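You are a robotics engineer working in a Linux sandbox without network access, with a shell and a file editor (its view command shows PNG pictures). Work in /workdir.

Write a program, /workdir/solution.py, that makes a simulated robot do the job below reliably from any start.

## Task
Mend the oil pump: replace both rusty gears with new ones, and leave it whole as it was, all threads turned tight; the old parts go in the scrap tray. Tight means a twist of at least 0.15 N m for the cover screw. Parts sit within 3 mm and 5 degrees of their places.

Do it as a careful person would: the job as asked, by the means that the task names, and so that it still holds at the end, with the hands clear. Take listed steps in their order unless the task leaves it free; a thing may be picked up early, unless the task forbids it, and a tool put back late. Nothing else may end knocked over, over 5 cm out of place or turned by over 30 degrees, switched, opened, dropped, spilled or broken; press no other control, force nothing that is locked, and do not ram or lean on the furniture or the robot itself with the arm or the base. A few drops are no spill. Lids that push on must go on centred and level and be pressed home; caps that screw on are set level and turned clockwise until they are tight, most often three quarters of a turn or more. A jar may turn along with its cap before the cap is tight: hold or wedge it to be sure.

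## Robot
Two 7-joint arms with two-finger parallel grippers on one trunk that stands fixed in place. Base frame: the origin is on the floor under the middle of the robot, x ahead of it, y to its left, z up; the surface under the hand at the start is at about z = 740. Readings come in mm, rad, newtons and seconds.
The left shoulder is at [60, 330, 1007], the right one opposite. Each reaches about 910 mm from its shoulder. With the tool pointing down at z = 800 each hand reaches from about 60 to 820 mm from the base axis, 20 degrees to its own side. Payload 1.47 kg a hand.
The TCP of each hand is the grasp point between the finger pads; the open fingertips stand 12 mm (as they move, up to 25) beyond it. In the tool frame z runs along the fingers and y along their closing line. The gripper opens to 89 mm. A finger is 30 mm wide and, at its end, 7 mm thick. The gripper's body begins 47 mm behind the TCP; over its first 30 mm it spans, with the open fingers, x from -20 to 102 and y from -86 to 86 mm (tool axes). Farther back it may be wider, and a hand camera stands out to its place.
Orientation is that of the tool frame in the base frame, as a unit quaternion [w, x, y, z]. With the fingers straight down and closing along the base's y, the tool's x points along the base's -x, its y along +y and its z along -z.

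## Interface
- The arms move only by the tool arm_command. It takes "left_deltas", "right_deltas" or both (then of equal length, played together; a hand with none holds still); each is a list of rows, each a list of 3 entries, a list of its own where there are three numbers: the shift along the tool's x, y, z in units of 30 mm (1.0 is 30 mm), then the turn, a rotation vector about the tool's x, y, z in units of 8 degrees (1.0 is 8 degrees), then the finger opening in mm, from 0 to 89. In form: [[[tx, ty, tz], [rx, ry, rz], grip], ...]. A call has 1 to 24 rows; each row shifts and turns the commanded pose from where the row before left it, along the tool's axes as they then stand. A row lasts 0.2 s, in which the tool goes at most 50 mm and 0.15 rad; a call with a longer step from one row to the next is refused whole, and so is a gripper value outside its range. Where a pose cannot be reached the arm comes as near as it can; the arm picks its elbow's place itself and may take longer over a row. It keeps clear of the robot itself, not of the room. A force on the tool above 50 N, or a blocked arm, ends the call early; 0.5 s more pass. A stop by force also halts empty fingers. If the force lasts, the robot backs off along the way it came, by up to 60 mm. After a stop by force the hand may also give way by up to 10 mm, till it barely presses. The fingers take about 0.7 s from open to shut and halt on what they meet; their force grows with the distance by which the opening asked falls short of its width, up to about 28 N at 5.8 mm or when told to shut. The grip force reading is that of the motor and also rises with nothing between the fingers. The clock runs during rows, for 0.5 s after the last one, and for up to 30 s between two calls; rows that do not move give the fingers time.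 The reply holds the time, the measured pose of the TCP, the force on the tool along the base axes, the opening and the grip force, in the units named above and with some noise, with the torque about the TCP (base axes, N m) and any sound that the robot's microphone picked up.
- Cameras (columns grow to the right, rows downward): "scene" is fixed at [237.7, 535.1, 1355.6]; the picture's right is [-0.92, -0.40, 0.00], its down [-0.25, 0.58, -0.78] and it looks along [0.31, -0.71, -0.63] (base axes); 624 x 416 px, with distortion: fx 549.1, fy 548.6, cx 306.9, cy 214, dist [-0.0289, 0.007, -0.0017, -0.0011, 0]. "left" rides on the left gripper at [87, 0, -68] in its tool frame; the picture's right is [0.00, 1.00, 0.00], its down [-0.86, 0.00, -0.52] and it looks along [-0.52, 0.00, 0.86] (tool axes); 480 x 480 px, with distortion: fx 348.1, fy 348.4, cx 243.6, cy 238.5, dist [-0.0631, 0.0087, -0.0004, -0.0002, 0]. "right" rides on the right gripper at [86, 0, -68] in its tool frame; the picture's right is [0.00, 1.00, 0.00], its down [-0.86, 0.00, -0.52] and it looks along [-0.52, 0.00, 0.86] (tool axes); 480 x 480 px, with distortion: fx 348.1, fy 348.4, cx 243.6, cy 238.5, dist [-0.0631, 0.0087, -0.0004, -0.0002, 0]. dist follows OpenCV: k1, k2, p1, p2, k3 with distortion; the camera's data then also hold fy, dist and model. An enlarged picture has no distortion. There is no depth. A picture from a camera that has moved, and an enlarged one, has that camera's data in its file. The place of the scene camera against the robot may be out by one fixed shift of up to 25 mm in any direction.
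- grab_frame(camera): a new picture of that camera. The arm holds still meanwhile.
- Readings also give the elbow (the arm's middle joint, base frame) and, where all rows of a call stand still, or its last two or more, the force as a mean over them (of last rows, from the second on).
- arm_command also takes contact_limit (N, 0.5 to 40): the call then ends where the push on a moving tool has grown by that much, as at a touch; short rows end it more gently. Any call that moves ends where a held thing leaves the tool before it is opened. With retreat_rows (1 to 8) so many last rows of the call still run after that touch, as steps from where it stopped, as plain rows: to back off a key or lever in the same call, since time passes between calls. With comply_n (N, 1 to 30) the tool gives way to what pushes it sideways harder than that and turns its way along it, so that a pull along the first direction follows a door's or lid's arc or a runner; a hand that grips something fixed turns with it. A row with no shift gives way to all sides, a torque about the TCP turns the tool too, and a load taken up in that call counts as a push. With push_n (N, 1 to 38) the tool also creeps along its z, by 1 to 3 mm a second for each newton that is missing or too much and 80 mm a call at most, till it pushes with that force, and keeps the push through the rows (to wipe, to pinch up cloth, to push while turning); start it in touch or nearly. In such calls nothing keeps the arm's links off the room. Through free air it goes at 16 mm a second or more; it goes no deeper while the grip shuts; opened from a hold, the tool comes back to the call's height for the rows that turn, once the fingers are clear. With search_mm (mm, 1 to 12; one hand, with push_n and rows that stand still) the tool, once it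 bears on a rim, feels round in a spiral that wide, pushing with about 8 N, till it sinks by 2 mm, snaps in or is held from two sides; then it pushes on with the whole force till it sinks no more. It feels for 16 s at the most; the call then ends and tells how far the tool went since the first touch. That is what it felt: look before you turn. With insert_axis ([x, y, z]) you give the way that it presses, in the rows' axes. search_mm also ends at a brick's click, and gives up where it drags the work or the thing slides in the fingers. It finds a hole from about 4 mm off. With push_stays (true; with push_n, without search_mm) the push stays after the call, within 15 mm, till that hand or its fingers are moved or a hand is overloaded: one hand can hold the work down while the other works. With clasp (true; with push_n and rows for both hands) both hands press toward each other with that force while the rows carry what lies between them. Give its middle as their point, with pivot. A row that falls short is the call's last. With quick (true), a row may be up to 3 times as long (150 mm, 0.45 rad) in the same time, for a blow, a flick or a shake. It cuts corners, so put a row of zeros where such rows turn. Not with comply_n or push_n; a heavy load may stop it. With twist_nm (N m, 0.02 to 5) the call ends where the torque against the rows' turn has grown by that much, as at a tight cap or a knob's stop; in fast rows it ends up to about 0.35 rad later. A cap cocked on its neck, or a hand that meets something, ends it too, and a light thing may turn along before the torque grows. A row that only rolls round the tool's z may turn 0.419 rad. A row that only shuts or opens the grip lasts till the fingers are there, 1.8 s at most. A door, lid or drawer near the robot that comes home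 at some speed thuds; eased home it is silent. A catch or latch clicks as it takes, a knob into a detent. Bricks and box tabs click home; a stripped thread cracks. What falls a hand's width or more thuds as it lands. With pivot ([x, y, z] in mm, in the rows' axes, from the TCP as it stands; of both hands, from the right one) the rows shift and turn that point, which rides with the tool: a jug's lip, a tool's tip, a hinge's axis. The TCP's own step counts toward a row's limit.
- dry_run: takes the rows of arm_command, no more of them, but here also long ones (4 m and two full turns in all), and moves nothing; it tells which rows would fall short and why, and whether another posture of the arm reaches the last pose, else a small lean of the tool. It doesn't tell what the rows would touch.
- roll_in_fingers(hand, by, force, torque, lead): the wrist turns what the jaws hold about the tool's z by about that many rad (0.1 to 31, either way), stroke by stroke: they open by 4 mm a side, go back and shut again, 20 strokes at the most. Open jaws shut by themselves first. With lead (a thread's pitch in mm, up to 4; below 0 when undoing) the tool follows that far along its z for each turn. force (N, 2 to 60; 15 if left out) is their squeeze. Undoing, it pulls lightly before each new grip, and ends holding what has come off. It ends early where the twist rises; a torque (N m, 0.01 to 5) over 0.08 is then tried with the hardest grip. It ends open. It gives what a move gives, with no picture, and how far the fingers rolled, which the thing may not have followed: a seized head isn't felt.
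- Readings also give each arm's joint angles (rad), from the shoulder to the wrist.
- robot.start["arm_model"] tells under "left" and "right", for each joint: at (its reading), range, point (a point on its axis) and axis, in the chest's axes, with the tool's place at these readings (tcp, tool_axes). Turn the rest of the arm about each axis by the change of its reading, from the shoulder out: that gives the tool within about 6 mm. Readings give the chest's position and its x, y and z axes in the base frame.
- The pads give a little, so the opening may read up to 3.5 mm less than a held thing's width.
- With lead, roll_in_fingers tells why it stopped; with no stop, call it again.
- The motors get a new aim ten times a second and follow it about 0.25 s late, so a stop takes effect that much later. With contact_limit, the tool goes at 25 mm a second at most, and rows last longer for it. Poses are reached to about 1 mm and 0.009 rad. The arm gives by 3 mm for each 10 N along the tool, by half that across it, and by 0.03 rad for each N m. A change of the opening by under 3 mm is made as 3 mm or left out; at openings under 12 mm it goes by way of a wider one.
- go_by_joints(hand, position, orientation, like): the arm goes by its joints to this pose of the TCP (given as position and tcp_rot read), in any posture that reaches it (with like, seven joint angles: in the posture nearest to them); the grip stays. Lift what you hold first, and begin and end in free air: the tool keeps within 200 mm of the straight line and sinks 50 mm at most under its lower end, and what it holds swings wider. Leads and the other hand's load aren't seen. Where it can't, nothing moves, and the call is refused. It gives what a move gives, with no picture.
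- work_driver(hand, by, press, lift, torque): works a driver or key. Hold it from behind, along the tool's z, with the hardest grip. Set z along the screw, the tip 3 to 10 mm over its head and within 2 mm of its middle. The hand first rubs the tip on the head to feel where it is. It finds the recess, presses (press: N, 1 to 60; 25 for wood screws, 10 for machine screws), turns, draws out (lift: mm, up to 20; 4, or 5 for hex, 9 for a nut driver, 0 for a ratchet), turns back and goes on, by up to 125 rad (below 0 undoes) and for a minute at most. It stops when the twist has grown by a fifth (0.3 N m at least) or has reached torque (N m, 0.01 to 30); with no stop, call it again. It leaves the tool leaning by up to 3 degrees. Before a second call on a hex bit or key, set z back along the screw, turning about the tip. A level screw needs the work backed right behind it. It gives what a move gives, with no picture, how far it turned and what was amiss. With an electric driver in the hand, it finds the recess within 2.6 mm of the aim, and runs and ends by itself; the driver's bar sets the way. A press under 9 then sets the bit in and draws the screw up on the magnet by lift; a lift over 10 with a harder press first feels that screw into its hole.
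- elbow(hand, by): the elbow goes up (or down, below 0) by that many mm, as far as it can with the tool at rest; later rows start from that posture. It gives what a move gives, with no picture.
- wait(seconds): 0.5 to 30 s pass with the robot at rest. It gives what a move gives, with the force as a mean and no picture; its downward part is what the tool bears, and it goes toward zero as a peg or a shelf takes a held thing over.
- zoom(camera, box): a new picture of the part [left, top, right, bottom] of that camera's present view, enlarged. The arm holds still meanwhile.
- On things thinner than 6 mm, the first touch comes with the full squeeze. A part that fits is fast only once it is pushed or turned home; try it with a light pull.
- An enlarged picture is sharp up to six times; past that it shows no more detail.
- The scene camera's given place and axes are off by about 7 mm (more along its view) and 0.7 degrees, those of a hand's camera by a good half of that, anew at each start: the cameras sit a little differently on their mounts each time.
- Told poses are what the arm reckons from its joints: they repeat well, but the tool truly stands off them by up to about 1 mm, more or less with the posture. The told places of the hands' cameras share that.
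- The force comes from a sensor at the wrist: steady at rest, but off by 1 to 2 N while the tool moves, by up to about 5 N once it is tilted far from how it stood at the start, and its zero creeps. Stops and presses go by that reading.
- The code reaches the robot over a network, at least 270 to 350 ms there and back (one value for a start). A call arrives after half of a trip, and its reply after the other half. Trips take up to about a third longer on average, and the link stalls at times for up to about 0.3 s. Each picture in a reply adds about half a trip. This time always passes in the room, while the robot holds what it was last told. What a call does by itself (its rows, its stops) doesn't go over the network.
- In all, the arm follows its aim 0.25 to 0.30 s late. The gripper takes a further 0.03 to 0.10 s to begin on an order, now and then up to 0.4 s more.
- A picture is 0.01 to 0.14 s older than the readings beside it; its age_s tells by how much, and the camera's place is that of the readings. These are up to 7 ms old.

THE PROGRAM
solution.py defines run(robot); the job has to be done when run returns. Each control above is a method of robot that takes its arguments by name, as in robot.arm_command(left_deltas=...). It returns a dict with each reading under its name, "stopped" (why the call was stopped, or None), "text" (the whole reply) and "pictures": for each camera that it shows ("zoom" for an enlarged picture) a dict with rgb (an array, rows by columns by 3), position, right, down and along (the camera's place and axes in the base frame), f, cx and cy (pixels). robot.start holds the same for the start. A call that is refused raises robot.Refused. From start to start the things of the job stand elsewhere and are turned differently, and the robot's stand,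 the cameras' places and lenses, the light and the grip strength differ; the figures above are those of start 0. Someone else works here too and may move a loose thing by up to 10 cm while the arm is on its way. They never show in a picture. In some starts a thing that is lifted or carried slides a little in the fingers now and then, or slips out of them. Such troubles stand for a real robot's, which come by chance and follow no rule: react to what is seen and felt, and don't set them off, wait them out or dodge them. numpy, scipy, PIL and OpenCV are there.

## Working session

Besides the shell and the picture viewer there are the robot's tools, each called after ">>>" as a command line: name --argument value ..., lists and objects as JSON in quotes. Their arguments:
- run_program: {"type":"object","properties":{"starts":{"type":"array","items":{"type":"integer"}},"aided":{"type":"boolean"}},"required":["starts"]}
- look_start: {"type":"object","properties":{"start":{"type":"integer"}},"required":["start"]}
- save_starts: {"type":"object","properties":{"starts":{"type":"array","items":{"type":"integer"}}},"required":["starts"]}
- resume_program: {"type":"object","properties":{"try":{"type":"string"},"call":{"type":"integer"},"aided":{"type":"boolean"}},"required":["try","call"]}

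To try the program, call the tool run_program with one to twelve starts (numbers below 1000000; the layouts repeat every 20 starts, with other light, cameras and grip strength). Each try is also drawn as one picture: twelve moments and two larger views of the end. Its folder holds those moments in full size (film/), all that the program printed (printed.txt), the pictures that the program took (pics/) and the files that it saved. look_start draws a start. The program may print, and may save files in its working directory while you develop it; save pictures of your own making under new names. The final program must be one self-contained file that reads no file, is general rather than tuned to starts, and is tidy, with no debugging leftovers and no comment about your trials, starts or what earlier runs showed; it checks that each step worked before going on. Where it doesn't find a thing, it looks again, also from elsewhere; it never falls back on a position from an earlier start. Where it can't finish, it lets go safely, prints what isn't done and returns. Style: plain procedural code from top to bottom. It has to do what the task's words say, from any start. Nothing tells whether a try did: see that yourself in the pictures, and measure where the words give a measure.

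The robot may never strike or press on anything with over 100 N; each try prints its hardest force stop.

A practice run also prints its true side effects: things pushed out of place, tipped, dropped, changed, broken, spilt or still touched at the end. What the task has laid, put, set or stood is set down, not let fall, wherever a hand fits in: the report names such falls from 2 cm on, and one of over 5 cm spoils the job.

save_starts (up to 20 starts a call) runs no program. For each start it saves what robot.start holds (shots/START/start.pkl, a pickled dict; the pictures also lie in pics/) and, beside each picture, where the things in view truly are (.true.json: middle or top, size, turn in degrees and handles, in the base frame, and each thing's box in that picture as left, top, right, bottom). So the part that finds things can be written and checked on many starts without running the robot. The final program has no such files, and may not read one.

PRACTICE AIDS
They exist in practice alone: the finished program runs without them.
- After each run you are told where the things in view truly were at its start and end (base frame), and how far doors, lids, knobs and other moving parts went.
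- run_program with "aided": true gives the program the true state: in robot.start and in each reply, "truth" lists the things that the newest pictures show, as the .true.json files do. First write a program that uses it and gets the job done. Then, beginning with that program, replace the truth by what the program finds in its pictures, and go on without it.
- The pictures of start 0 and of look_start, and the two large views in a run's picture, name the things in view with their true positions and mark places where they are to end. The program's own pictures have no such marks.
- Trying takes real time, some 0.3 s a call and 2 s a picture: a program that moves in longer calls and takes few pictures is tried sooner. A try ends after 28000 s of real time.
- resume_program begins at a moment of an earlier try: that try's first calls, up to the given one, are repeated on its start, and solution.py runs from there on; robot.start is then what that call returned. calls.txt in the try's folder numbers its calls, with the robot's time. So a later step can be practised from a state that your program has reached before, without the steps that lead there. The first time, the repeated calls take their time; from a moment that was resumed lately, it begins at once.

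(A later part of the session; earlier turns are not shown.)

```bash
cd /workdir && cat src/d_finding.py src/e_motion.py
```

```text
# ---------------------------------------------------------------- finding things in pictures

def without(picture, solids, margin=0):
    """The picture with the parts that these solids cover left out."""
    shown = picture['open'].copy()
    for corners in solids:
        outline = cv2.convexHull(to_pixels(picture, corners).round().astype(np.int32))
        cv2.fillConvexPoly(shown, outline, 0)
        cv2.polylines(shown, [outline], True, 0, 2 * margin + 1)
    return dict(picture, open=shown)


def tints(picture):
    """Log ratios of red to green and of green to blue, counted from the bench's own colour."""
    image = np.log(cv2.GaussianBlur(picture['image'], (0, 0), 1) + 0.02)
    ratios = image[..., :2] - image[..., 1:]
    light = image[..., 1] * picture['open'] - 9 * (1 - picture['open'])
    return ratios - np.median(ratios[light > np.percentile(light, 60)], axis=0)


def colour_cue(low, high):
    return lambda picture: ((tints(picture) > low) & (tints(picture) < high)).all(2).astype(np.float32)


def metal_cue(picture):
    """How crowded with crisp edges the picture is."""
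    grey = cv2.GaussianBlur(picture['image'].mean(2), (0, 0), 0.6)
    crisp = abs(grey - cv2.GaussianBlur(grey, (0, 0), 1.5)) / np.median(grey[picture['open'] > 0])
    return (crisp / 0.06).clip(0, 1) ** 2


def black_cue(picture):
    """Narrow patches that are far darker than what lies round them."""
    grey = cv2.GaussianBlur(picture['image'].mean(2), (0, 0), 1)
    width = int(picture['focal'][0] / 10)
    return (grey < 0.4 * ndimage.grey_closing(grey, width)).astype(np.float32)


def likely_places(pictures, cue, grid, radius, count):
    """The points of a level grid where most views show the cue, strongest first."""
    radius /= length(grid[1, 0] - grid[0, 0])
    total, views = 0, 0
    for picture in pictures:
        pixels = to_pixels(picture, grid)
        shown = sample(picture['open'], pixels)
        total, views = total + shown * sample(cue(picture), pixels), views + shown
    score = ndimage.gaussian_filter(total, radius / 2) / (ndimage.gaussian_filter(views, radius / 2) + 0.5)
    peaks = np.argwhere((score == ndimage.maximum_filter(score, int(3 * radius))) & (score > 0.03))
    return [grid[i, j] for i, j in sorted(peaks, key=lambda peak: -score[tuple(peak)])[:count]]


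def match(body, poses, pictures, reach, step, spreads=(5, 5, 8, 1.5)):
    """Share of edges met and pose, for the best of these poses once slid and fitted."""
    rough = search(body, poses, pictures, reach, step)[0][1]
    return settle(body, rough, pictures, step * np.array([2.5, 1.5, 0.9, 0.5]), spreads)


def showing(pictures, point):
    pixels = [to_pixels(picture, np.array([[point]])) for picture in pictures]
    return [picture for picture, pixel in zip(pictures, pixels) if sample(picture['open'], pixel)[0, 0] > 0.5]


BLUE = colour_cue((-0.5, -0.6), (-0.06, -0.15))
RED = colour_cue((0.3, -0.4), (1.5, 0.1))
BRASS = colour_cue((0.03, 0.22), (0.35, 0.9))
WOOD = colour_cue((0.07, 0.05), (0.3, 0.4))
LOOKS = {
    'pump': (PUMP_SHUT, BLUE, 10, 70, range(-180, 0, 10)),
    'tray': (TRAY, RED, 10, 55, range(-180, 0, 6)),
    'gear block': (GEAR_BLOCK, WOOD, 30, 50, range(-180, 0, 6)),
    'key block': (KEY_IN_BLOCK, RED, 85, 20, range(-180, 0, 6)),
    'leaflet': (LEAFLET, BLUE, 57, 45, range(-30, 31, 2))}
CUES = {'gear': metal_cue, 'screw': black_cue, 'plate': BRASS, 'key': RED}
TUMBLES = {'gear': (180, 12, (0, 18), 1.2), 'screw': (180, 12, (0,), 1.2), 'key': (180, 12, range(0, 180, 15), 2.5),
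           'plate': (90, 15, range(0, 180, 6), 3), 'cover': (60, 15, range(0, 180, 6), 3)}


def best_of(found):
    """The pair of share and pose that has the highest share."""
    return max(found, key=lambda result: result[0], default=(0, None))


def home_in(body, yaws, pictures, point, reach):
    """Matches an upright body within reach of the point, and twice more from the place found, where its view is truer."""
    found = []
    for reach in (reach, 25, 10):
        found.append(match(body, [flat_pose(*point[:2], TABLE, yaw) for yaw in yaws], pictures, reach, 2.5))
        point = found[-1][1][0]
    return best_of(found)


def discover(name, pictures, middle):
    """Tries a thing's shape wherever the pictures show its colour round the middle."""
    body, cue, height, radius, yaws = LOOKS[name]
    points = likely_places(pictures, cue, ground(at_height(middle, TABLE + height), 420, 4), radius, 5)
    return best_of(home_in(body, yaws, showing(pictures, point), point, 45) for point in points if showing(pictures, point))


def on_bench(body, pose):
    return raised(pose, TABLE - corners_of(body, pose)[:, 2].min())


def centred(body, point, rotation):
    """The pose that has the middle of the body at the point."""
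    return point - rotation @ (body['points'].max(0) + body['points'].min(0)) / 2, rotation


def match_resting(kind, pictures, point, reach):
    """Tries all the ways in which a thing can rest on the bare bench near the point."""
    body, found = BODIES[kind], []
    step, spacing, spreads = (0.8, 10, (3, 3, 6, 1.5, 2, 2)) if kind == 'gear' else (1.5, 4, (5, 5, 8, 1.5))
    for tilt, roll in [(tilt, 90) for tilt in RESTS[kind]] + [(90, 0)] * (kind == 'gear'):
        yaws = range(0, 360, spacing) if tilt % 180 else range(0, 36, 6) if kind == 'gear' else range(0, 180, spacing)
        poses = [on_bench(body, centred(body, point, turn('z', yaw) @ turn('y', tilt) @ turn('z', roll))) for yaw in yaws]
        found.append(match(body, poses, pictures, reach, step, spreads))
    share, pose = best_of(found)
    return share, on_bench(body, pose)


def match_tumbled(kind, pictures, point, reach, rises, hovering):
    """Tries a thing in every attitude and at every rise over the point, then fits the likeliest few of each place.

    hovering(pose) tells how far a pose is from anything that could bear it."""
    body, (steepest, spacing, rolls, step) = BODIES[kind], TUMBLES[kind]
    rotations = [turn('z', yaw) @ turn('y', tilt) @ turn('z', roll) for tilt in range(0, steepest + 1, spacing) for roll in rolls
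                 for yaw in np.linspace(0, 360, 1 + int(360 / spacing * np.sin(np.radians(tilt))), endpoint=False)]
    chosen = []
    for _, pose in search(body, [centred(body, point, rotation) for rotation in rotations], pictures, reach, step, rises):
        if len(chosen) < 24 and sum(length(pose[0] - other[0]) < 12 for other in chosen) < 6 and hovering(pose) < 12:
            chosen.append(pose)

    def refined(pose):
        share, pose = settle(body, pose, pictures, np.geomspace(2.5 * step, 0.5, 6), (4, 4, 8, 4, 8, 8))
        return share * (hovering(pose) < 4), pose

    best = best_of(map(refined, chosen))
    if kind == 'gear' and chosen:
        return best_of([best, refined(compose(best[1], (-5 * UP, turn('x', 180))))])
    return best


def looks_rusty(pose, picture):
    points = GEAR['points'][seen_edges(GEAR, pose, picture['camera'][0])] * 0.85
    return np.median(sample(tints(picture).sum(2), to_pixels(picture, placed(pose, points)[:, None]))) > 0.19


def looks_black(pose, picture):
    axis = placed(pose, box([0], [0], range(-16, 17, 4)))
    return sample(black_cue(picture), to_pixels(picture, axis[:, None])).mean() > 0.6


# ---------------------------------------------------------------- the robot

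SHOULDERS = {'left': np.array([60.0, 330.0, 1007.0]), 'right': np.array([60.0, -330.0, 1007.0])}
OUTWARD = {'left': 1, 'right': -1}
HANDS = tuple(SHOULDERS)
DOWN = np.diag([-1.0, 1.0, -1.0])

state = {}    # the robot, its latest reply, the hand in use and what that hand holds
things = {}   # name: pose, for all that is known and not in the hand
fitted = {}   # name: pose in the pump's frame, for the parts that sit in the pump


class Mishap(Exception):
    """A step did not come out as it should; the message says what was seen or felt."""


def kind_of(name):
    return 'gear' if name.startswith(('old gear', 'new gear')) else name


def call(control, **arguments):
    reply = getattr(state['robot'], control)(**arguments)
    if 'time_s' in reply:
        state.update(reply=reply, at_rest=control == 'wait')
    return reply


def reading(name, hand=None):
    return np.array(state['reply'][f"{hand or state['hand']}_{name}"], float)


def tool(hand=None):
    position = reading('position', hand) + state['height error'][hand or state['hand']] * UP
    return position, Rotation.from_quat(np.roll(reading('tcp_rot', hand), -1)).as_matrix()


def come_to_rest():
    if not state['at_rest']:
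        call('wait', seconds=0.5)


def hand_pose(position, yaw, pitch=0):
    """A tool that points down; a pitch above zero lifts the side with the camera."""
    return np.array(position, float), turn('z', yaw) @ turn('y', pitch) @ DOWN


def rolled_pose(hand, position, roll):
    """The same with the yaw counted from the arm's own direction."""
    return hand_pose(position, heading(position - SHOULDERS[hand]) + roll)


def arm_state(hand, pose):
    """The reach that the arm has to spare at this pose, and the wrist's roll, which cannot pass 0 or 360."""
    x, y, z = local(pose, SHOULDERS[hand]) + [0, 0, 247]
    return 638 - np.hypot(np.hypot(x, y) - 76, z), heading([x, y]) % 360


def wrist_bend(hand, pose):
    """About how far the tool is bent from the forearm; at zero the wrist flips over and loses much of its reach."""
    x, y, z = local(pose, SHOULDERS[hand]) + [0, 0, 247]
    span = np.hypot(np.hypot(x, y) - 76, z)
    inner = np.arccos(np.clip((351 ** 2 + span ** 2 - 298 ** 2) / (2 * 351 * span), -1, 1))
    return 77 + np.degrees(np.arcsin(z / span) - inner)


def within_reach(hand, pose, spare=4):
    """The pose, drawn level toward the shoulder as far as needed."""
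    inward = at_height(SHOULDERS[hand] - pose[0], 0)
    for _ in range(6):
        pose = pose[0] + max(0, spare - arm_state(hand, pose)[0]) * inward / length(inward), pose[1]
    return pose


def reaching(point, hands=HANDS):
    """The hands that can work straight down on this point."""
    return [hand for hand in hands if arm_state(hand, hand_pose(at_height(point, TABLE + 150), 0))[0] > 4]


def stance(pose, roll):
    """Six numbers that a move can blend: the position, the yaw as the wrist counts it, and the lean."""
    quaternion = Rotation.from_matrix(pose[1] @ DOWN).as_quat()
    yaw = 2 * heading([quaternion[3], quaternion[2]])
    about = heading(pose[0] - SHOULDERS[state['hand']]) + roll
    return np.r_[pose[0], about + wrap(yaw - about), spin_of(turn('z', -yaw) @ pose[1] @ DOWN)[:2]]


def stances(goal):
    """The stance of the hand in use, now and at the goal."""
    roll = 180 + OUTWARD[state['hand']] * np.degrees(reading('joint angles')[6])
    return stance(tool(), roll), stance(goal, arm_state(state['hand'], goal)[1])


def line(start, end, step=40):
    """The poses of the rows from one stance to another."""
    change = end - start
    count = max(1, int(np.ceil(max(length(change[:3]) / step, (abs(change[3]) + length(change[4:])) / 8.2))))
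    blends = [start + change * (i + 1) / count for i in range(count)]
    return [(blend[:3], turn('z', blend[3]) @ spin([*blend[4:], 0]) @ DOWN) for blend in blends]


def row(shift=(0, 0, 0), rotation=(0, 0, 0), opening=None):
    return [[float(mm) / 30 for mm in shift], [float(degrees) / 8 for degrees in rotation],
            float(state['opening'] if opening is None else opening)]


def rows_through(poses):
    steps = [relative(a, b) for a, b in zip([tool()] + poses, poses)]
    return [row(shift, spin_of(rotation)) for shift, rotation in steps]


def play(rows, **limits):
    """Runs rows on the hand in use; gives the reason if they were stopped."""
    for first in range(0, len(rows), 24):
        stopped = call('arm_command', **{state['hand'] + '_deltas': rows[first:first + 24]}, **limits)['stopped']
        if state['held'] and (reading('width') < state['width'] - 6 or 'left the tool' in (stopped or '')):
            name, state['held'] = state['held'], None
            things[name] = compose(tool(), state['hold'])
            state['astray'].add(name)
            raise Mishap(f'the {name} has left the fingers')
        if stopped:
            return stopped
    return None


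def move(goal, step=40, **limits):
    """Goes straight to the goal; gives the reason if it was stopped."""
    start, end = stances(goal)
    end[3] = start[3] + wrap(end[3] - start[3])
    return play(rows_through(line(start, end, step)), **limits)


def set_opening(opening):
    state['opening'] = opening
    play([row()])


def moving_bulks(pose, opening):
    bulks = [(hand_bulk(int(opening)), pose)]
    return bulks + [(BULKS[kind_of(state['held'])], compose(pose, state['hold']))] if state['held'] else bulks


def room(bulks, ignore=()):
    """The least distance from these bodies to the known things."""
    return min([gap(bulk, (BULKS[kind_of(name)], pose)) for bulk in bulks for name, pose in things.items()
                if name not in ignore], default=np.inf)


def lowest(bulks):
    return min(corners_of(*bulk)[:, 2].min() for bulk in bulks)


def raise_elbow():
    """Rolling the wrist lets the elbow drift aside, which brings the shoulder near its limit."""
    if abs(reading('joint angles')[2]) > 0.5:
        call('elbow', hand=state['hand'], by=250)


def go_across(goal, opening=None):
    """Goes up, over and down to the goal at the lowest clear height; empty fingers take the opening on the way."""
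    hand = state['hand']
    raise_elbow()
    start, end = stances(goal)
    widths = [state['width']] if state['held'] else {state['opening'], opening or state['opening']}
    for height in np.arange(min(start[2], end[2]), 1120, 12):
        corners = [start] + [np.r_[ends[:2], max(ends[2], height), ends[3:]] for ends in (start, end)] + [end]
        rise, over, fall = ([within_reach(hand, pose, 2) for pose in line(a, b)] for a, b in zip(corners, corners[1:]))
        sweep = (moving_bulks(pose, width) for pose in line(corners[1], corners[2], 25) + rise[-1:] for width in widths)
        if all(lowest(bulks) > TABLE + 12 and room(bulks) > 16 for bulks in sweep):
            break
    rise = rise + rise[-1:] if corners[1][2] > start[2] + 1 else []
    fall = over[-1:] + fall if corners[2][2] > end[2] + 1 else []
    rows = rows_through(rise + over + fall)
    if opening is not None:
        state['opening'] = opening
        rows[len(rise):] = [[shift, rotation, float(opening)] for shift, rotation, _ in rows[len(rise):]]
    stopped = play(rows)
    if stopped:
        state['failed'].append(goal)
        raise Mishap(f'the {hand} hand was stopped on its way ({stopped})')
    raise_elbow()


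def free_shoulder():
    """A shoulder that has wound half round is turned back high in the air, where the upper arm stands upright."""
    hand = state['hand']
    go_across(rolled_pose(hand, SHOULDERS[hand] + [490, 0, 60], arm_state(hand, tool())[1]))
    with contextlib.suppress(state['robot'].Refused):
        call('go_by_joints', hand=hand, position=reading('position').tolist(), orientation=reading('tcp_rot').tolist(),
             like=[0, 0, 0, *reading('joint angles')[3:].tolist()])


def travel(goal, opening=None):
    """Brings the hand to the goal in a posture that leaves the shoulder free, and checks that it got there."""
    go_across(goal, opening)
    if abs(reading('joint angles')[[0, 2]]).max() > 2:
        free_shoulder()
        go_across(goal)
    shift, rotation = relative(tool(), goal)
    if length(shift) > 8 or length(spin_of(rotation)) > 4:
        state['failed'].append(goal)
        raise Mishap(f"the {state['hand']} hand fell short of its goal")


def park():
    outward = OUTWARD[state['hand']]
    travel(hand_pose([280, 400 * outward, 1080], 50 * outward), 60)


def use(hand):
    """One hand works at a time while the other waits aside."""
    if hand != state['hand']:
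        park()
        state.update(hand=hand, opening=60)


def ease(hand, pose, opening, ignore=()):
    """How comfortable this pose is for the hand, by room, reach and turning; None where it will not do."""
    spare, roll = arm_state(hand, pose)
    spare = min(spare, arm_state(hand, raised(pose, 55))[0])
    bulks, lean = moving_bulks(pose, opening), 180 - tilt_of(pose)
    floor = TABLE if 'screw' in (*ignore, state['held']) else TABLE + lean / 10
    if spare < 3 or not 20 < roll < 340 or wrist_bend(hand, pose) < 10 or lowest(bulks[:1]) < floor:
        return None
    if any(length(pose[0][:2] - failed[0][:2]) < 15 and length(spin_of(pose[1].T @ failed[1])) < 12 for failed in state['failed']):
        return None
    free = room(bulks, ignore)
    if free < max(0.5, 2 - state['tries'] / 2):
        return None
    effort = abs(roll - arm_state(hand, tool(hand))[1]) / 90 + lean / 8 + 3 * (hand != state['hand'])
    return min(free, 18) + min(spare, 30) / 5 - effort


def easiest(hands, poses, opening, ignore=()):
    """The best pair of hand and pose, or None."""
    scored = [(ease(hand, pose, opening, ignore), hand, pose) for hand in hands for pose in poses]
    best = max((entry for entry in scored if entry[0] is not None), key=lambda entry: entry[0], default=None)
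    return best and best[1:]


# ---------------------------------------------------------------- looking

def axes_of(data):
    return Rotation.from_matrix(np.array([data['right'], data['down'], data['along']], float).T).as_matrix()


def lens_of(data):
    return dict(focal=np.array([data['f'], data.get('fy', data['f'])]), centre=np.array([data['cx'], data['cy']]),
                dist=data.get('dist', np.zeros(5)), frame=len(data['rgb']))


def picture_from(hand, data):
    """A hand camera's picture with its corrected place, and with the fingers left out."""
    mount = state['mounts'][hand]
    pose = tool(hand)[0], axes_of(data) @ mount[1].T
    image = data['rgb'].astype(np.float32) / 160
    picture = dict(lens_of(data), image=image, tool=pose, camera=compose(pose, mount),
                   open=np.pad(np.ones(image.shape[:2], np.float32)[2:-2, 2:-2], 2))
    fingers = [placed(pose, solid) for solid in hand_solids(reading('width', hand))[:6]]
    return without(corrected(picture, state['corrections'][hand]), fingers, 2)


def look(points=None):
    """A picture by the hand in use, enlarged round the points if there are any."""
    hand = state['hand']
    come_to_rest()
    if points is None:
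        return picture_from(hand, call('grab_frame', camera=hand)['pictures'][hand])
    view = dict(state['lenses'][hand], camera=compose(tool(), state['mounts'][hand]))
    pixels, frame = to_pixels(corrected(view, state['corrections'][hand]), points), view['frame']
    half = int(np.clip(np.ptp(pixels, axis=0).max() / 2 + 8, frame / 12, frame / 2))
    x, y = (int(np.clip(middle, half, frame - half)) for middle in (pixels.min(0) + pixels.max(0)) / 2)
    return picture_from(hand, call('zoom', camera=hand, box=[x - half, y - half, x + half, y + half])['pictures']['zoom'])


def around(point, radius):
    return point + radius * np.vstack([np.eye(3), -np.eye(3)])


def apart_from(picture, names, margin=3):
    """The picture with these things left out."""
    return without(picture, [placed(things[name], solid) for name in names for solid in BULKS[kind_of(name)]['solids']], margin)


def past_load(picture):
    """The picture with what the hand holds left out."""
    if not state['held']:
        return picture
    kind, pose = kind_of(state['held']), compose(picture['tool'], state['hold'])
    return without(picture, [placed(pose, solid) for solid in BULKS[kind]['solids']], 4)


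def among_things(picture, name):
    """The picture made ready for seeing one thing: other gears are left out, and the rest hide what is behind them."""
    others = [other for other in things if other != name and other not in state['astray']]
    gears = [other for other in others if kind_of(other) == 'gear']
    screens = [(BULKS[other], things[other]) for other in others if other not in gears]
    return dict(apart_from(past_load(picture), gears, 1), screens=screens)
```

```bash
cd /workdir && sed -n 1,380p src/f_handling.py
```

```text
# ---------------------------------------------------------------- keeping track of things

def pump_point(x, z):
    return placed(things['pump'], [x, 0, z])


def place_pump(pose):
    things['pump'] = pose
    things.update({name: compose(pose, seat) for name, seat in fitted.items()})


def measure_pump(picture):
    """The arm's own errors change with its posture, so the pump is measured anew before each fine move."""
    body = PUMP_COVERED if 'cover' in fitted else PUMP_PLATED if 'plate' in fitted else PUMP_OPEN
    known = at_height(things['pump'][0], TABLE), things['pump'][1]
    share, pose = match(body, [known], [past_load(picture)], 5, 1, (3, 3, 1, 0.3))
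    if share < 0.3:
        raise Mishap('the pump does not look as it should')
    place_pump(pose)


def measure_hold(*pictures):
    """Measures how the held thing sits in the fingers; it may have slid, most likely downward."""
    kind, hold, pads = kind_of(state['held']), state['hold'], np.array([0, 0, 15])
    down = turn('y', heading(-pictures[0]['tool'][1][2, ::-2]))

    def slid(numbers):
        rotation = spin(numbers[3:])
        return pads + down @ numbers[:3] + rotation @ (hold[0] - pads), rotation @ hold[1]

    def arrange(numbers):
        return compose(pictures[0]['tool'], slid(numbers)), pictures

    spreads = (2, 0.7, 5, 0.5, 2, 5 if kind == 'gear' else 1)
    near = [(0, 0), (-1.5, 0), (1.5, 0), (0, -3), (0, 3), (0, 6), (0, 9)]
    far = [(x, z) for x in range(-12, 13, 4) for z in (-4, 0, 4, 8, 12, 16)]
    results = []
    for shifts in (near, far):
        results += [fit(BODIES[kind], arrange, spreads, (2.5, 1.5, 0.8, 0.5), np.array([x, 0, z, 0, 0, 0.0])) for x, z in shifts]
        numbers, share = max(results, key=lambda result: result[1] - abs(result[0][0]) / 60 - abs(result[0][2]) / 300)
        if share > (0.6 if held_upright() else 0.7):
            break
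    if share > 0.3:
        state['hold'] = slid(numbers)


def measure_loose(name, *pictures):
    """Measures the exact place of a loose thing; tells whether it still is where it was seen, else it counts as astray."""
    kind, known = kind_of(name), things[name]
    reach, step, spreads = (7, 0.8, (3, 3, 6, 1.5, 2, 2)) if kind == 'gear' else (18, 1, (3, 3, 3, 1.5))
    views = [among_things(picture, name) for picture in pictures]
    share, pose = match(BODIES[kind], [nudged(known, [0, 0, yaw]) for yaw in (0, -4, 4)], views, reach, step, spreads)
    if share < (0.33 if kind == 'tray' else 0.45):
        state['astray'].add(name)
        return False
    things[name] = nudged(known, [*(pose[0] - known[0])[:2], spin_of(pose[1] @ known[1].T)[2]])
    return True


def confirm(name, picture):
    if not measure_loose(name, picture):
        raise Mishap(f'the {name} is no longer where it was')


def go_over(point, height):
    """Yields twice, with the hand over the point and its camera on two different sides."""
    hands = reaching(point) or [max(HANDS, key=lambda hand: arm_state(hand, hand_pose(point, 0))[0])]
    use(state['hand'] if state['hand'] in hands or state['held'] else hands[0])
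    hand = state['hand']
    near_end = 1 if arm_state(hand, tool())[1] < 180 else -1
    heights = np.arange(TABLE + height, 1120, 20)
    for roll in (35, 110):
        poses = (within_reach(hand, rolled_pose(hand, at_height(point, z), near_end * roll), 12) for z in heights)
        travel(next(pose for pose in poses if pose[0][2] > 1090 or room(moving_bulks(pose, 80)) > 8), None if state['held'] else 80)
        yield


def match_key(pictures):
    """Notes the key if it stands in its block."""
    block = things['key block'][0]
    poses = [flat_pose(*block[:2], TABLE + KEY_DEPTH, yaw) for yaw in range(-180, 0, 8)]
    share, pose = match(KEY, poses, pictures, 8, 1.5)
    if share > 0.35:
        things['key'] = at_height(pose[0], TABLE + KEY_DEPTH), pose[1]
    return share > 0.35


def sits(pose, seat):
    """Whether a part is in its place, both given in the pump's frame."""
    return length(pose[0] - seat[0]) < 2.5 and tilt_of(pose) < 4


def note_place(name, pose):
    """Notes where a thing has come to lie, a lid with its ends as they last were; a part may have dropped into its seat."""
    if name == 'plate' and tilt_of(pose) > 90:
        pose = compose(pose, (6 * UP, turn('x', 180)))
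    if name in SEATS and abs(wrap(yaw_of(pose) - yaw_of(things[name]))) > 90:
        pose = compose(pose, flat_pose(0, 0, 0, 180))
    things[name] = pose
    seat = relative(things['pump'], pose)
    x, y, z = seat[0]
    in_cavity = kind_of(name) == 'gear' and np.hypot(abs(x) - SEAT_SPAN, y) < 4 and z < GEAR_SEAT + 14 and tilt_of(seat) < 10
    if in_cavity or name in SEATS and sits(seat, SEATS[name]):
        fitted[name] = seat


def seated_gear(pictures, side):
    """Share of edges met and pose, for a gear in one of the seats."""
    poses = [compose(things['pump'], flat_pose(side * SEAT_SPAN, 0, GEAR_SEAT, yaw)) for yaw in range(0, 36, 4)]
    return match(GEAR_SEATED, poses, pictures, 2.5, 0.5, (1, 1, 5, 3))


def match_empty_seats(pictures):
    """Tries a gear in each open seat that should be empty: one that has dropped in shows only its top."""
    found = []
    for side in set(SIDES) - {np.sign(seat[0][0]) for name, seat in fitted.items() if kind_of(name) == 'gear'}:
        views = [dict(picture, screens=()) for picture in showing(pictures, pump_point(side * SEAT_SPAN, HOUSING_TOP))]
        if len(views) > 1:
            share, pose = seated_gear(views, side)
            found.append((share - 0.07, pose))
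    return found


def in_tray(name):
    return name in things and (abs(local(things['tray'], things[name][0])) < [56, 51, 40]).all()


def inspect(name, point, reach):
    """Looks from two sides for a thing within reach of the point, at rest on the bench or else tumbled anyhow."""
    kind, point = kind_of(name), at_height(point, TABLE + 22)
    radius = reach + (24 if kind in SMALL else 60)
    pictures = [among_things(look(around(point, radius)), name) for _ in go_over(point, 92 + radius)]
    spots, rises = [point], range(-18, 25, 6) if kind in SMALL else range(-18, 91, 9)
    if kind in SMALL and reach > 20:
        spots = [spot for rise in (3, 48) for spot in likely_places(pictures, CUES[kind], ground(point + rise * UP, reach, 2), 18, 2)]
        reach = 20

    def hovering(pose):
        height = lowest([(BODIES[kind], pose)]) - TABLE
        return max(-height, min(height, room([(BULKS[kind], pose)], [name, 'leaflet', *state['astray']])))

    def mistaken(pose):
        if kind == 'screw':
            return not looks_black(pose, pictures[0])
        mixed = len({other[:3] for other in state['astray'] if kind_of(other) == 'gear'}) > 1
        return kind == 'gear' and mixed and looks_rusty(pose, pictures[0]) != name.startswith('old')

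    found = [match_resting(kind, pictures, spot, reach) for spot in spots] + (match_empty_seats(pictures) if kind == 'gear' else [])
    found = [(share, pose) for share, pose in found if not mistaken(pose)]
    for spot in spots if name in things or state['tries'] > 1 else ():
        if all(share < 0.6 for share, _ in found):
            share, pose = match_tumbled(kind, pictures, spot, reach, rises, hovering)
            found += [(share - 0.05, pose)] if share and not mistaken(pose) else []
    share, pose = best_of(found)
    if share > 0.45:
        note_place(name, pose)
    return share > 0.45


def outlying(points):
    """How far points lie from the middle of the bench toward its edges, off which a thing might roll."""
    return (abs(points - things['pump'][0])[..., :2] - [120, 200]).clip(0).max(-1)


def look_round_for(name):
    """Searches the bench round the place where a thing was last, each time from elsewhere."""
    in_block = name == 'key' and length(things['key'][0] - things['key block'][0]) < 12
    kind, sought = kind_of(name), 'key block' if in_block else name
    centre = things[name][0] + [*[(0, 0), (0, 160), (0, -160), (-120, 0), (0, 300), (100, 0)][state['searches'] % 6], 0]
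    others = [other for other in things if other not in (name, sought) and other not in state['astray']]
    pictures = [apart_from(past_load(look()), others) for _ in go_over(centre, 290)]
    cue = CUES.get(kind)
    points = likely_places(pictures, cue, ground(at_height(centre, TABLE + 18), 220, 2), 18, 6) if cue else []
    if not cue or in_block:
        yaws = yaw_of(things[sought]) + np.arange(-90, 90, 5)
        share, pose = discover(sought, pictures, centre) if in_block else home_in(BODIES[name], yaws, pictures, centre, 160)
        if share > 0.5 and sought != 'cover':
            things[sought] = at_height(pose[0], TABLE), pose[1]
            if not in_block or match_key(pictures):
                return True
        points += [pose[0]] * (sought == 'cover')
    return any(inspect(name, point, 16 if kind in SMALL else 50) for point in [point for point in points if outlying(point) < 160][:3])


def seek(name):
    """Finds a thing that was moved or has slipped away: where it fell, on the pump, in the tray, or on the bench."""
    kind, last, searches = kind_of(name), things[name], state['searches']
    bulks = [(BULKS[kind], last)]
    awkward = lowest(bulks) > TABLE + KEY_DEPTH + 1 or name != 'key' and room(bulks, [name]) < 10
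    place = [last[0] if awkward else None, things['pump'][0], things['tray'][0], last[0]][searches % 4]
    if not (kind in TUMBLES and place is not None and inspect(name, place, 80) or look_round_for(name)):
        state['searches'] += 1
        raise Mishap(f'the {name} is not to be seen')
    state['astray'].discard(name)
    state['searches'] = 0
    state['found'][name] = things[name]


def find_strays():
    """Finds what has gone astray, and what it may have knocked; fingers that have caught it anew first put it down."""
    if not state['held'] and state['opening'] == 0 and reading('width') > 3:
        move((at_height(tool()[0], TABLE + 30), tool()[1]), 5, contact_limit=3)
        set_opening(state['release'])
    place = things[min(state['astray'])][0]
    pictures = [look() for _ in go_over(place, 260)]
    for name, pose in list(things.items()):
        loose = kind_of(name) in BODIES and name not in {*fitted, *state['astray']} and (name == 'tray' or not in_tray(name))
        if loose and length((pose[0] - place)[:2]) < 170 and showing(pictures, pose[0]):
            measure_loose(name, *showing(pictures, pose[0]))
    for name in sorted(state['astray']):
        seek(name)


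# ---------------------------------------------------------------- taking and putting

def upright_grips(name):
    """The grips by which a thing can be fitted, as groups of (opening, width, tool poses), best group first."""
    kind, pose = kind_of(name), things[name]
    if tilt_of(pose) > (40 if kind in SEATS else 12):
        return []
    if kind == 'gear':
        yaws = yaw_of(things['pump']) + np.array([0, 180]) if name in fitted else range(0, 360, 15)
        return [(28, 12, [hand_pose(placed(pose, [0, 0, 36]), yaw) for yaw in yaws])]
    if kind == 'key':
        return [(40, 16, [compose(pose, hand_pose([0, 0, 69.5], half)) for half in (0, 180)])]
    height = 26 if kind == 'cover' else 23.4 + 0.6 * (state['tries'] % 3) if name in fitted else 23 - 0.9 * (state['tries'] % 4)
    return [(opening, 54, [compose(pose, hand_pose([x, 0, height], half)) for x in shifts for half in (0, 180)])
            for opening, shifts in ((70, [0]), (64, [0]), (64, [-14, 14, -24, 24]))]


def pitches_for(hold, tilt, least=-27):
    """The pitches of the tool that bring a thing held like this to that tilt."""
    x, _, z = DOWN @ hold[1][:, 2]
    pitches = {round(wrap(side * tilt - heading([z, x])), 1) for side in SIDES}
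    return [pitch for pitch in pitches if least < pitch < 52]


def tips_further(gear, grip, opening):
    """Whether the wrist can tip a gear from this grip to its next rest, with the hand clear of the bench."""
    hold = relative(grip, gear)
    for pitch in pitches_for(hold, max([rest for rest in RESTS['gear'] if rest < tilt_of(gear) - 15], default=0)):
        pose = hand_pose([0, 0, 0], 0, pitch)
        if lowest([(hand_bulk(opening), pose)]) - lowest([(GEAR, compose(pose, hold))]) > abs(pitch) / 10 - 0.5:
            return True
    return False


def comes_upright(hold):
    """Whether the wrist can bring a key or screw upright that is held like this."""
    return bool(pitches_for(hold, 0, -48))


def other_grips(name):
    """Groups of grips by which a thing can be moved: the first two bring it nearer upright, later ones are for cramped places."""
    kind, pose = kind_of(name), things[name]
    tilt, axis = tilt_of(pose), pose[1][:, 2]
    across = (0, 180) if 15 < tilt < 165 else range(0, 360, 20)

    def grips(opening, width, height, shifts, yaws=across, rolls=(0,), depth=7, wanted=lambda grip: True):
        point = placed(pose, [0, 0, height])
        rotations = [spin(roll * axis) @ hand_pose(point, heading(axis) + yaw, pitch)[1]
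                     for roll in rolls for yaw in yaws for pitch in range(-24, 49, 8)]
        poses = [(point + rotation @ [shift, 0, depth - fingertip(width)], rotation) for rotation in rotations for shift in shifts]
        return opening, width, list(filter(wanted, poses))

    def past_teeth(grip):
        return gap((hand_bulk(12), grip), (TEETH, pose)) > 1

    if kind == 'gear':
        yield grips(56, 35, -2.5, [0], wanted=lambda grip: tips_further(pose, grip, 56))
        yield grips(46, 35, -2.5, (0, -6, 6), wanted=lambda grip: tips_further(pose, grip, 46))
        yield grips(46, 35, -2.5, (0, -6, 6, -11, 11))
        for height in (19, -20):
            yield grips(24, 12, height, (0, -5, 5, -10, 10), wanted=past_teeth)
        if abs(tilt - 90) < 15:
            yield grips(60, 49, 0, (0, -5, 5, -9, 9), yaws=(-90, 90))
            yield grips(46, 35, -2.5, (0, -6, 6), depth=4)
        if 15 < tilt < 165:
            yield grips(46, 35, -2.5, (0, -8, 8), rolls=(-15, 15, -30, 30, -45, 45))
            for height in (19, -20):
                yield grips(24, 12, height, (0, -10, 10), rolls=(-15, 15, -30, 30, -45, 45, -65, 65), wanted=past_teeth)
    elif kind == 'key':
        level = abs(pose[1][2, 0]) < 0.1 and 15 < tilt < 165
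        for depth in (7, 4):
            yield grips(80, 64, 75.4, (10, 11.5), depth=depth, wanted=lambda grip: level and comes_upright(relative(grip, pose)))
        yield grips(80, 64, 75.4, (0, -8, 8), depth=5, wanted=lambda grip: level)
        for height in (45, 30, 15):
            yield grips(22, 6, height, (0, -10, 10), depth=4, rolls=(0, -20, 20))
    elif kind == 'screw':
        for opening in (26, 19):
            yield grips(opening, 13, 16, [11.5], depth=4.2, wanted=lambda grip: comes_upright(relative(grip, pose)))
        yield grips(22, 13, 16, (0, -6, 6, -11, 11), depth=4.5)
        yield grips(15, 8, -6, (0, -6, 6), depth=3)
    else:
        middle = 3 if kind == 'plate' else 8
        rotations = [turn('z', half) @ turn('y', pitch) @ DOWN for half in (0, 180) for pitch in range(-60, 61, 15)]
        for depth in (8, 4):
            yield 66, 54, [compose(pose, ([x, 0, middle] + rotation[:, 2] * (depth - fingertip(54)), rotation))
                           for rotation in rotations for x in (0, -18, 18) if (pose[1] @ rotation)[2, 2] < -0.75]


def choose_grip(name, hands, groups):
    """The hand, tool pose, opening and width from the first group that has room, or None."""
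    for opening, width, poses in groups:
        choice = easiest(hands, poses, opening, (name, 'pump') if name in fitted else (name,))
        if choice:
            return *choice, opening, width
    return None


def righting_grip(name, hands):
    """A grip from which a lying thing can be brought nearer upright; a key or screw only by a hand that reaches its hole."""
    return choose_grip(name, hands if name in ('key', 'screw') else HANDS, itertools.islice(other_grips(name), 2))


def take(name, choice):
    """Looks again from just above, grips, and lifts while feeling for resistance."""
    if not choice:
        raise Mishap(f'no hand has room to take the {name}')
    hand, grip, opening, width = choice
    use(hand)
    planned = things[name]
    outline = corners_of(BULKS[kind_of(name)], planned)
    hover = max(30, outline[:, 2].max() + 10 - lowest(moving_bulks(grip, opening)))
    travel(raised(grip, hover), opening)
    if name in fitted:
        measure_pump(look(around(pump_point(0, HOUSING_TOP), 60)))
    else:
        confirm(name, look(outline))
    grip = compose(things[name], relative(planned, grip))
    if length((grip[0] - tool()[0])[:2]) > 1.5:
        move(raised(grip, hover))
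        come_to_rest()
    trouble = 'the fingers met something on the way down'
    if not move(grip, 5, contact_limit=4) or tool()[0][2] < grip[0][2] + 2.5:
        set_opening(0)
        trouble = f"the fingers shut to {reading('width'):.0f} mm" if abs(reading('width') - width) > 5 else lift(name, opening)
    if trouble:
        set_opening(opening)
        move(raised(tool(), hover))
        if name not in fitted:
            state['astray'].add(name)
            state['failed'].append(grip)
        raise Mishap(f'could not take the {name}: {trouble}')


def lift(name, opening):
    """Raises the gripped thing; one that resists is left where it is, and the reason is given."""
    grip, pose, seat = tool(), things.pop(name), fitted.pop(name, None)
    shift, rotation = relative(grip, pose)
    state.update(held=name, hold=(shift * [1, abs(shift[1]) > 3, 1], rotation), width=reading('width'), release=opening)
    if move(raised(grip, 36), contact_limit=10):
        move(grip, 3, contact_limit=4)
        state['held'], things[name] = None, pose
        fitted.update({name: seat} if seat else {})
        return 'it did not come up'
    return None


def drag_clear(name):
    """Presses the shut fingers on a thing that lies too close to something, and draws it toward open bench."""
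    kind, pose = kind_of(name), things[name]
    middle, half = {'gear': (-2.5, 17), 'screw': (16, 6.5), 'key': (75.4, 8), 'plate': (3, 3), 'cover': (16, 15)}[kind]
    top = placed(pose, [0, 0, middle]) + (half + fingertip(0)) * UP
    shift = max(circle(32, corners=12), key=lambda shift: room([(BULKS[kind], nudged(pose, shift))], [name]))
    choice = easiest(HANDS, [hand_pose(top, yaw) for yaw in range(0, 360, 15)], 0, [name])
    if not choice or lowest([(BODIES[kind], pose)]) > TABLE + 35:
        raise Mishap(f'no hand has room to take the {name}')
    use(choice[0])
    travel(raised(choice[1], 25), 0)
    state['astray'].add(name)
    if move(raised(choice[1], -8), 4, contact_limit=5):
        play(rows_through(line(*stances(nudged(tool(), shift)), 4)), push_n=10)
    move(raised(tool(), 40))
    things[name] = nudged(pose, shift)
    seek(name)
```

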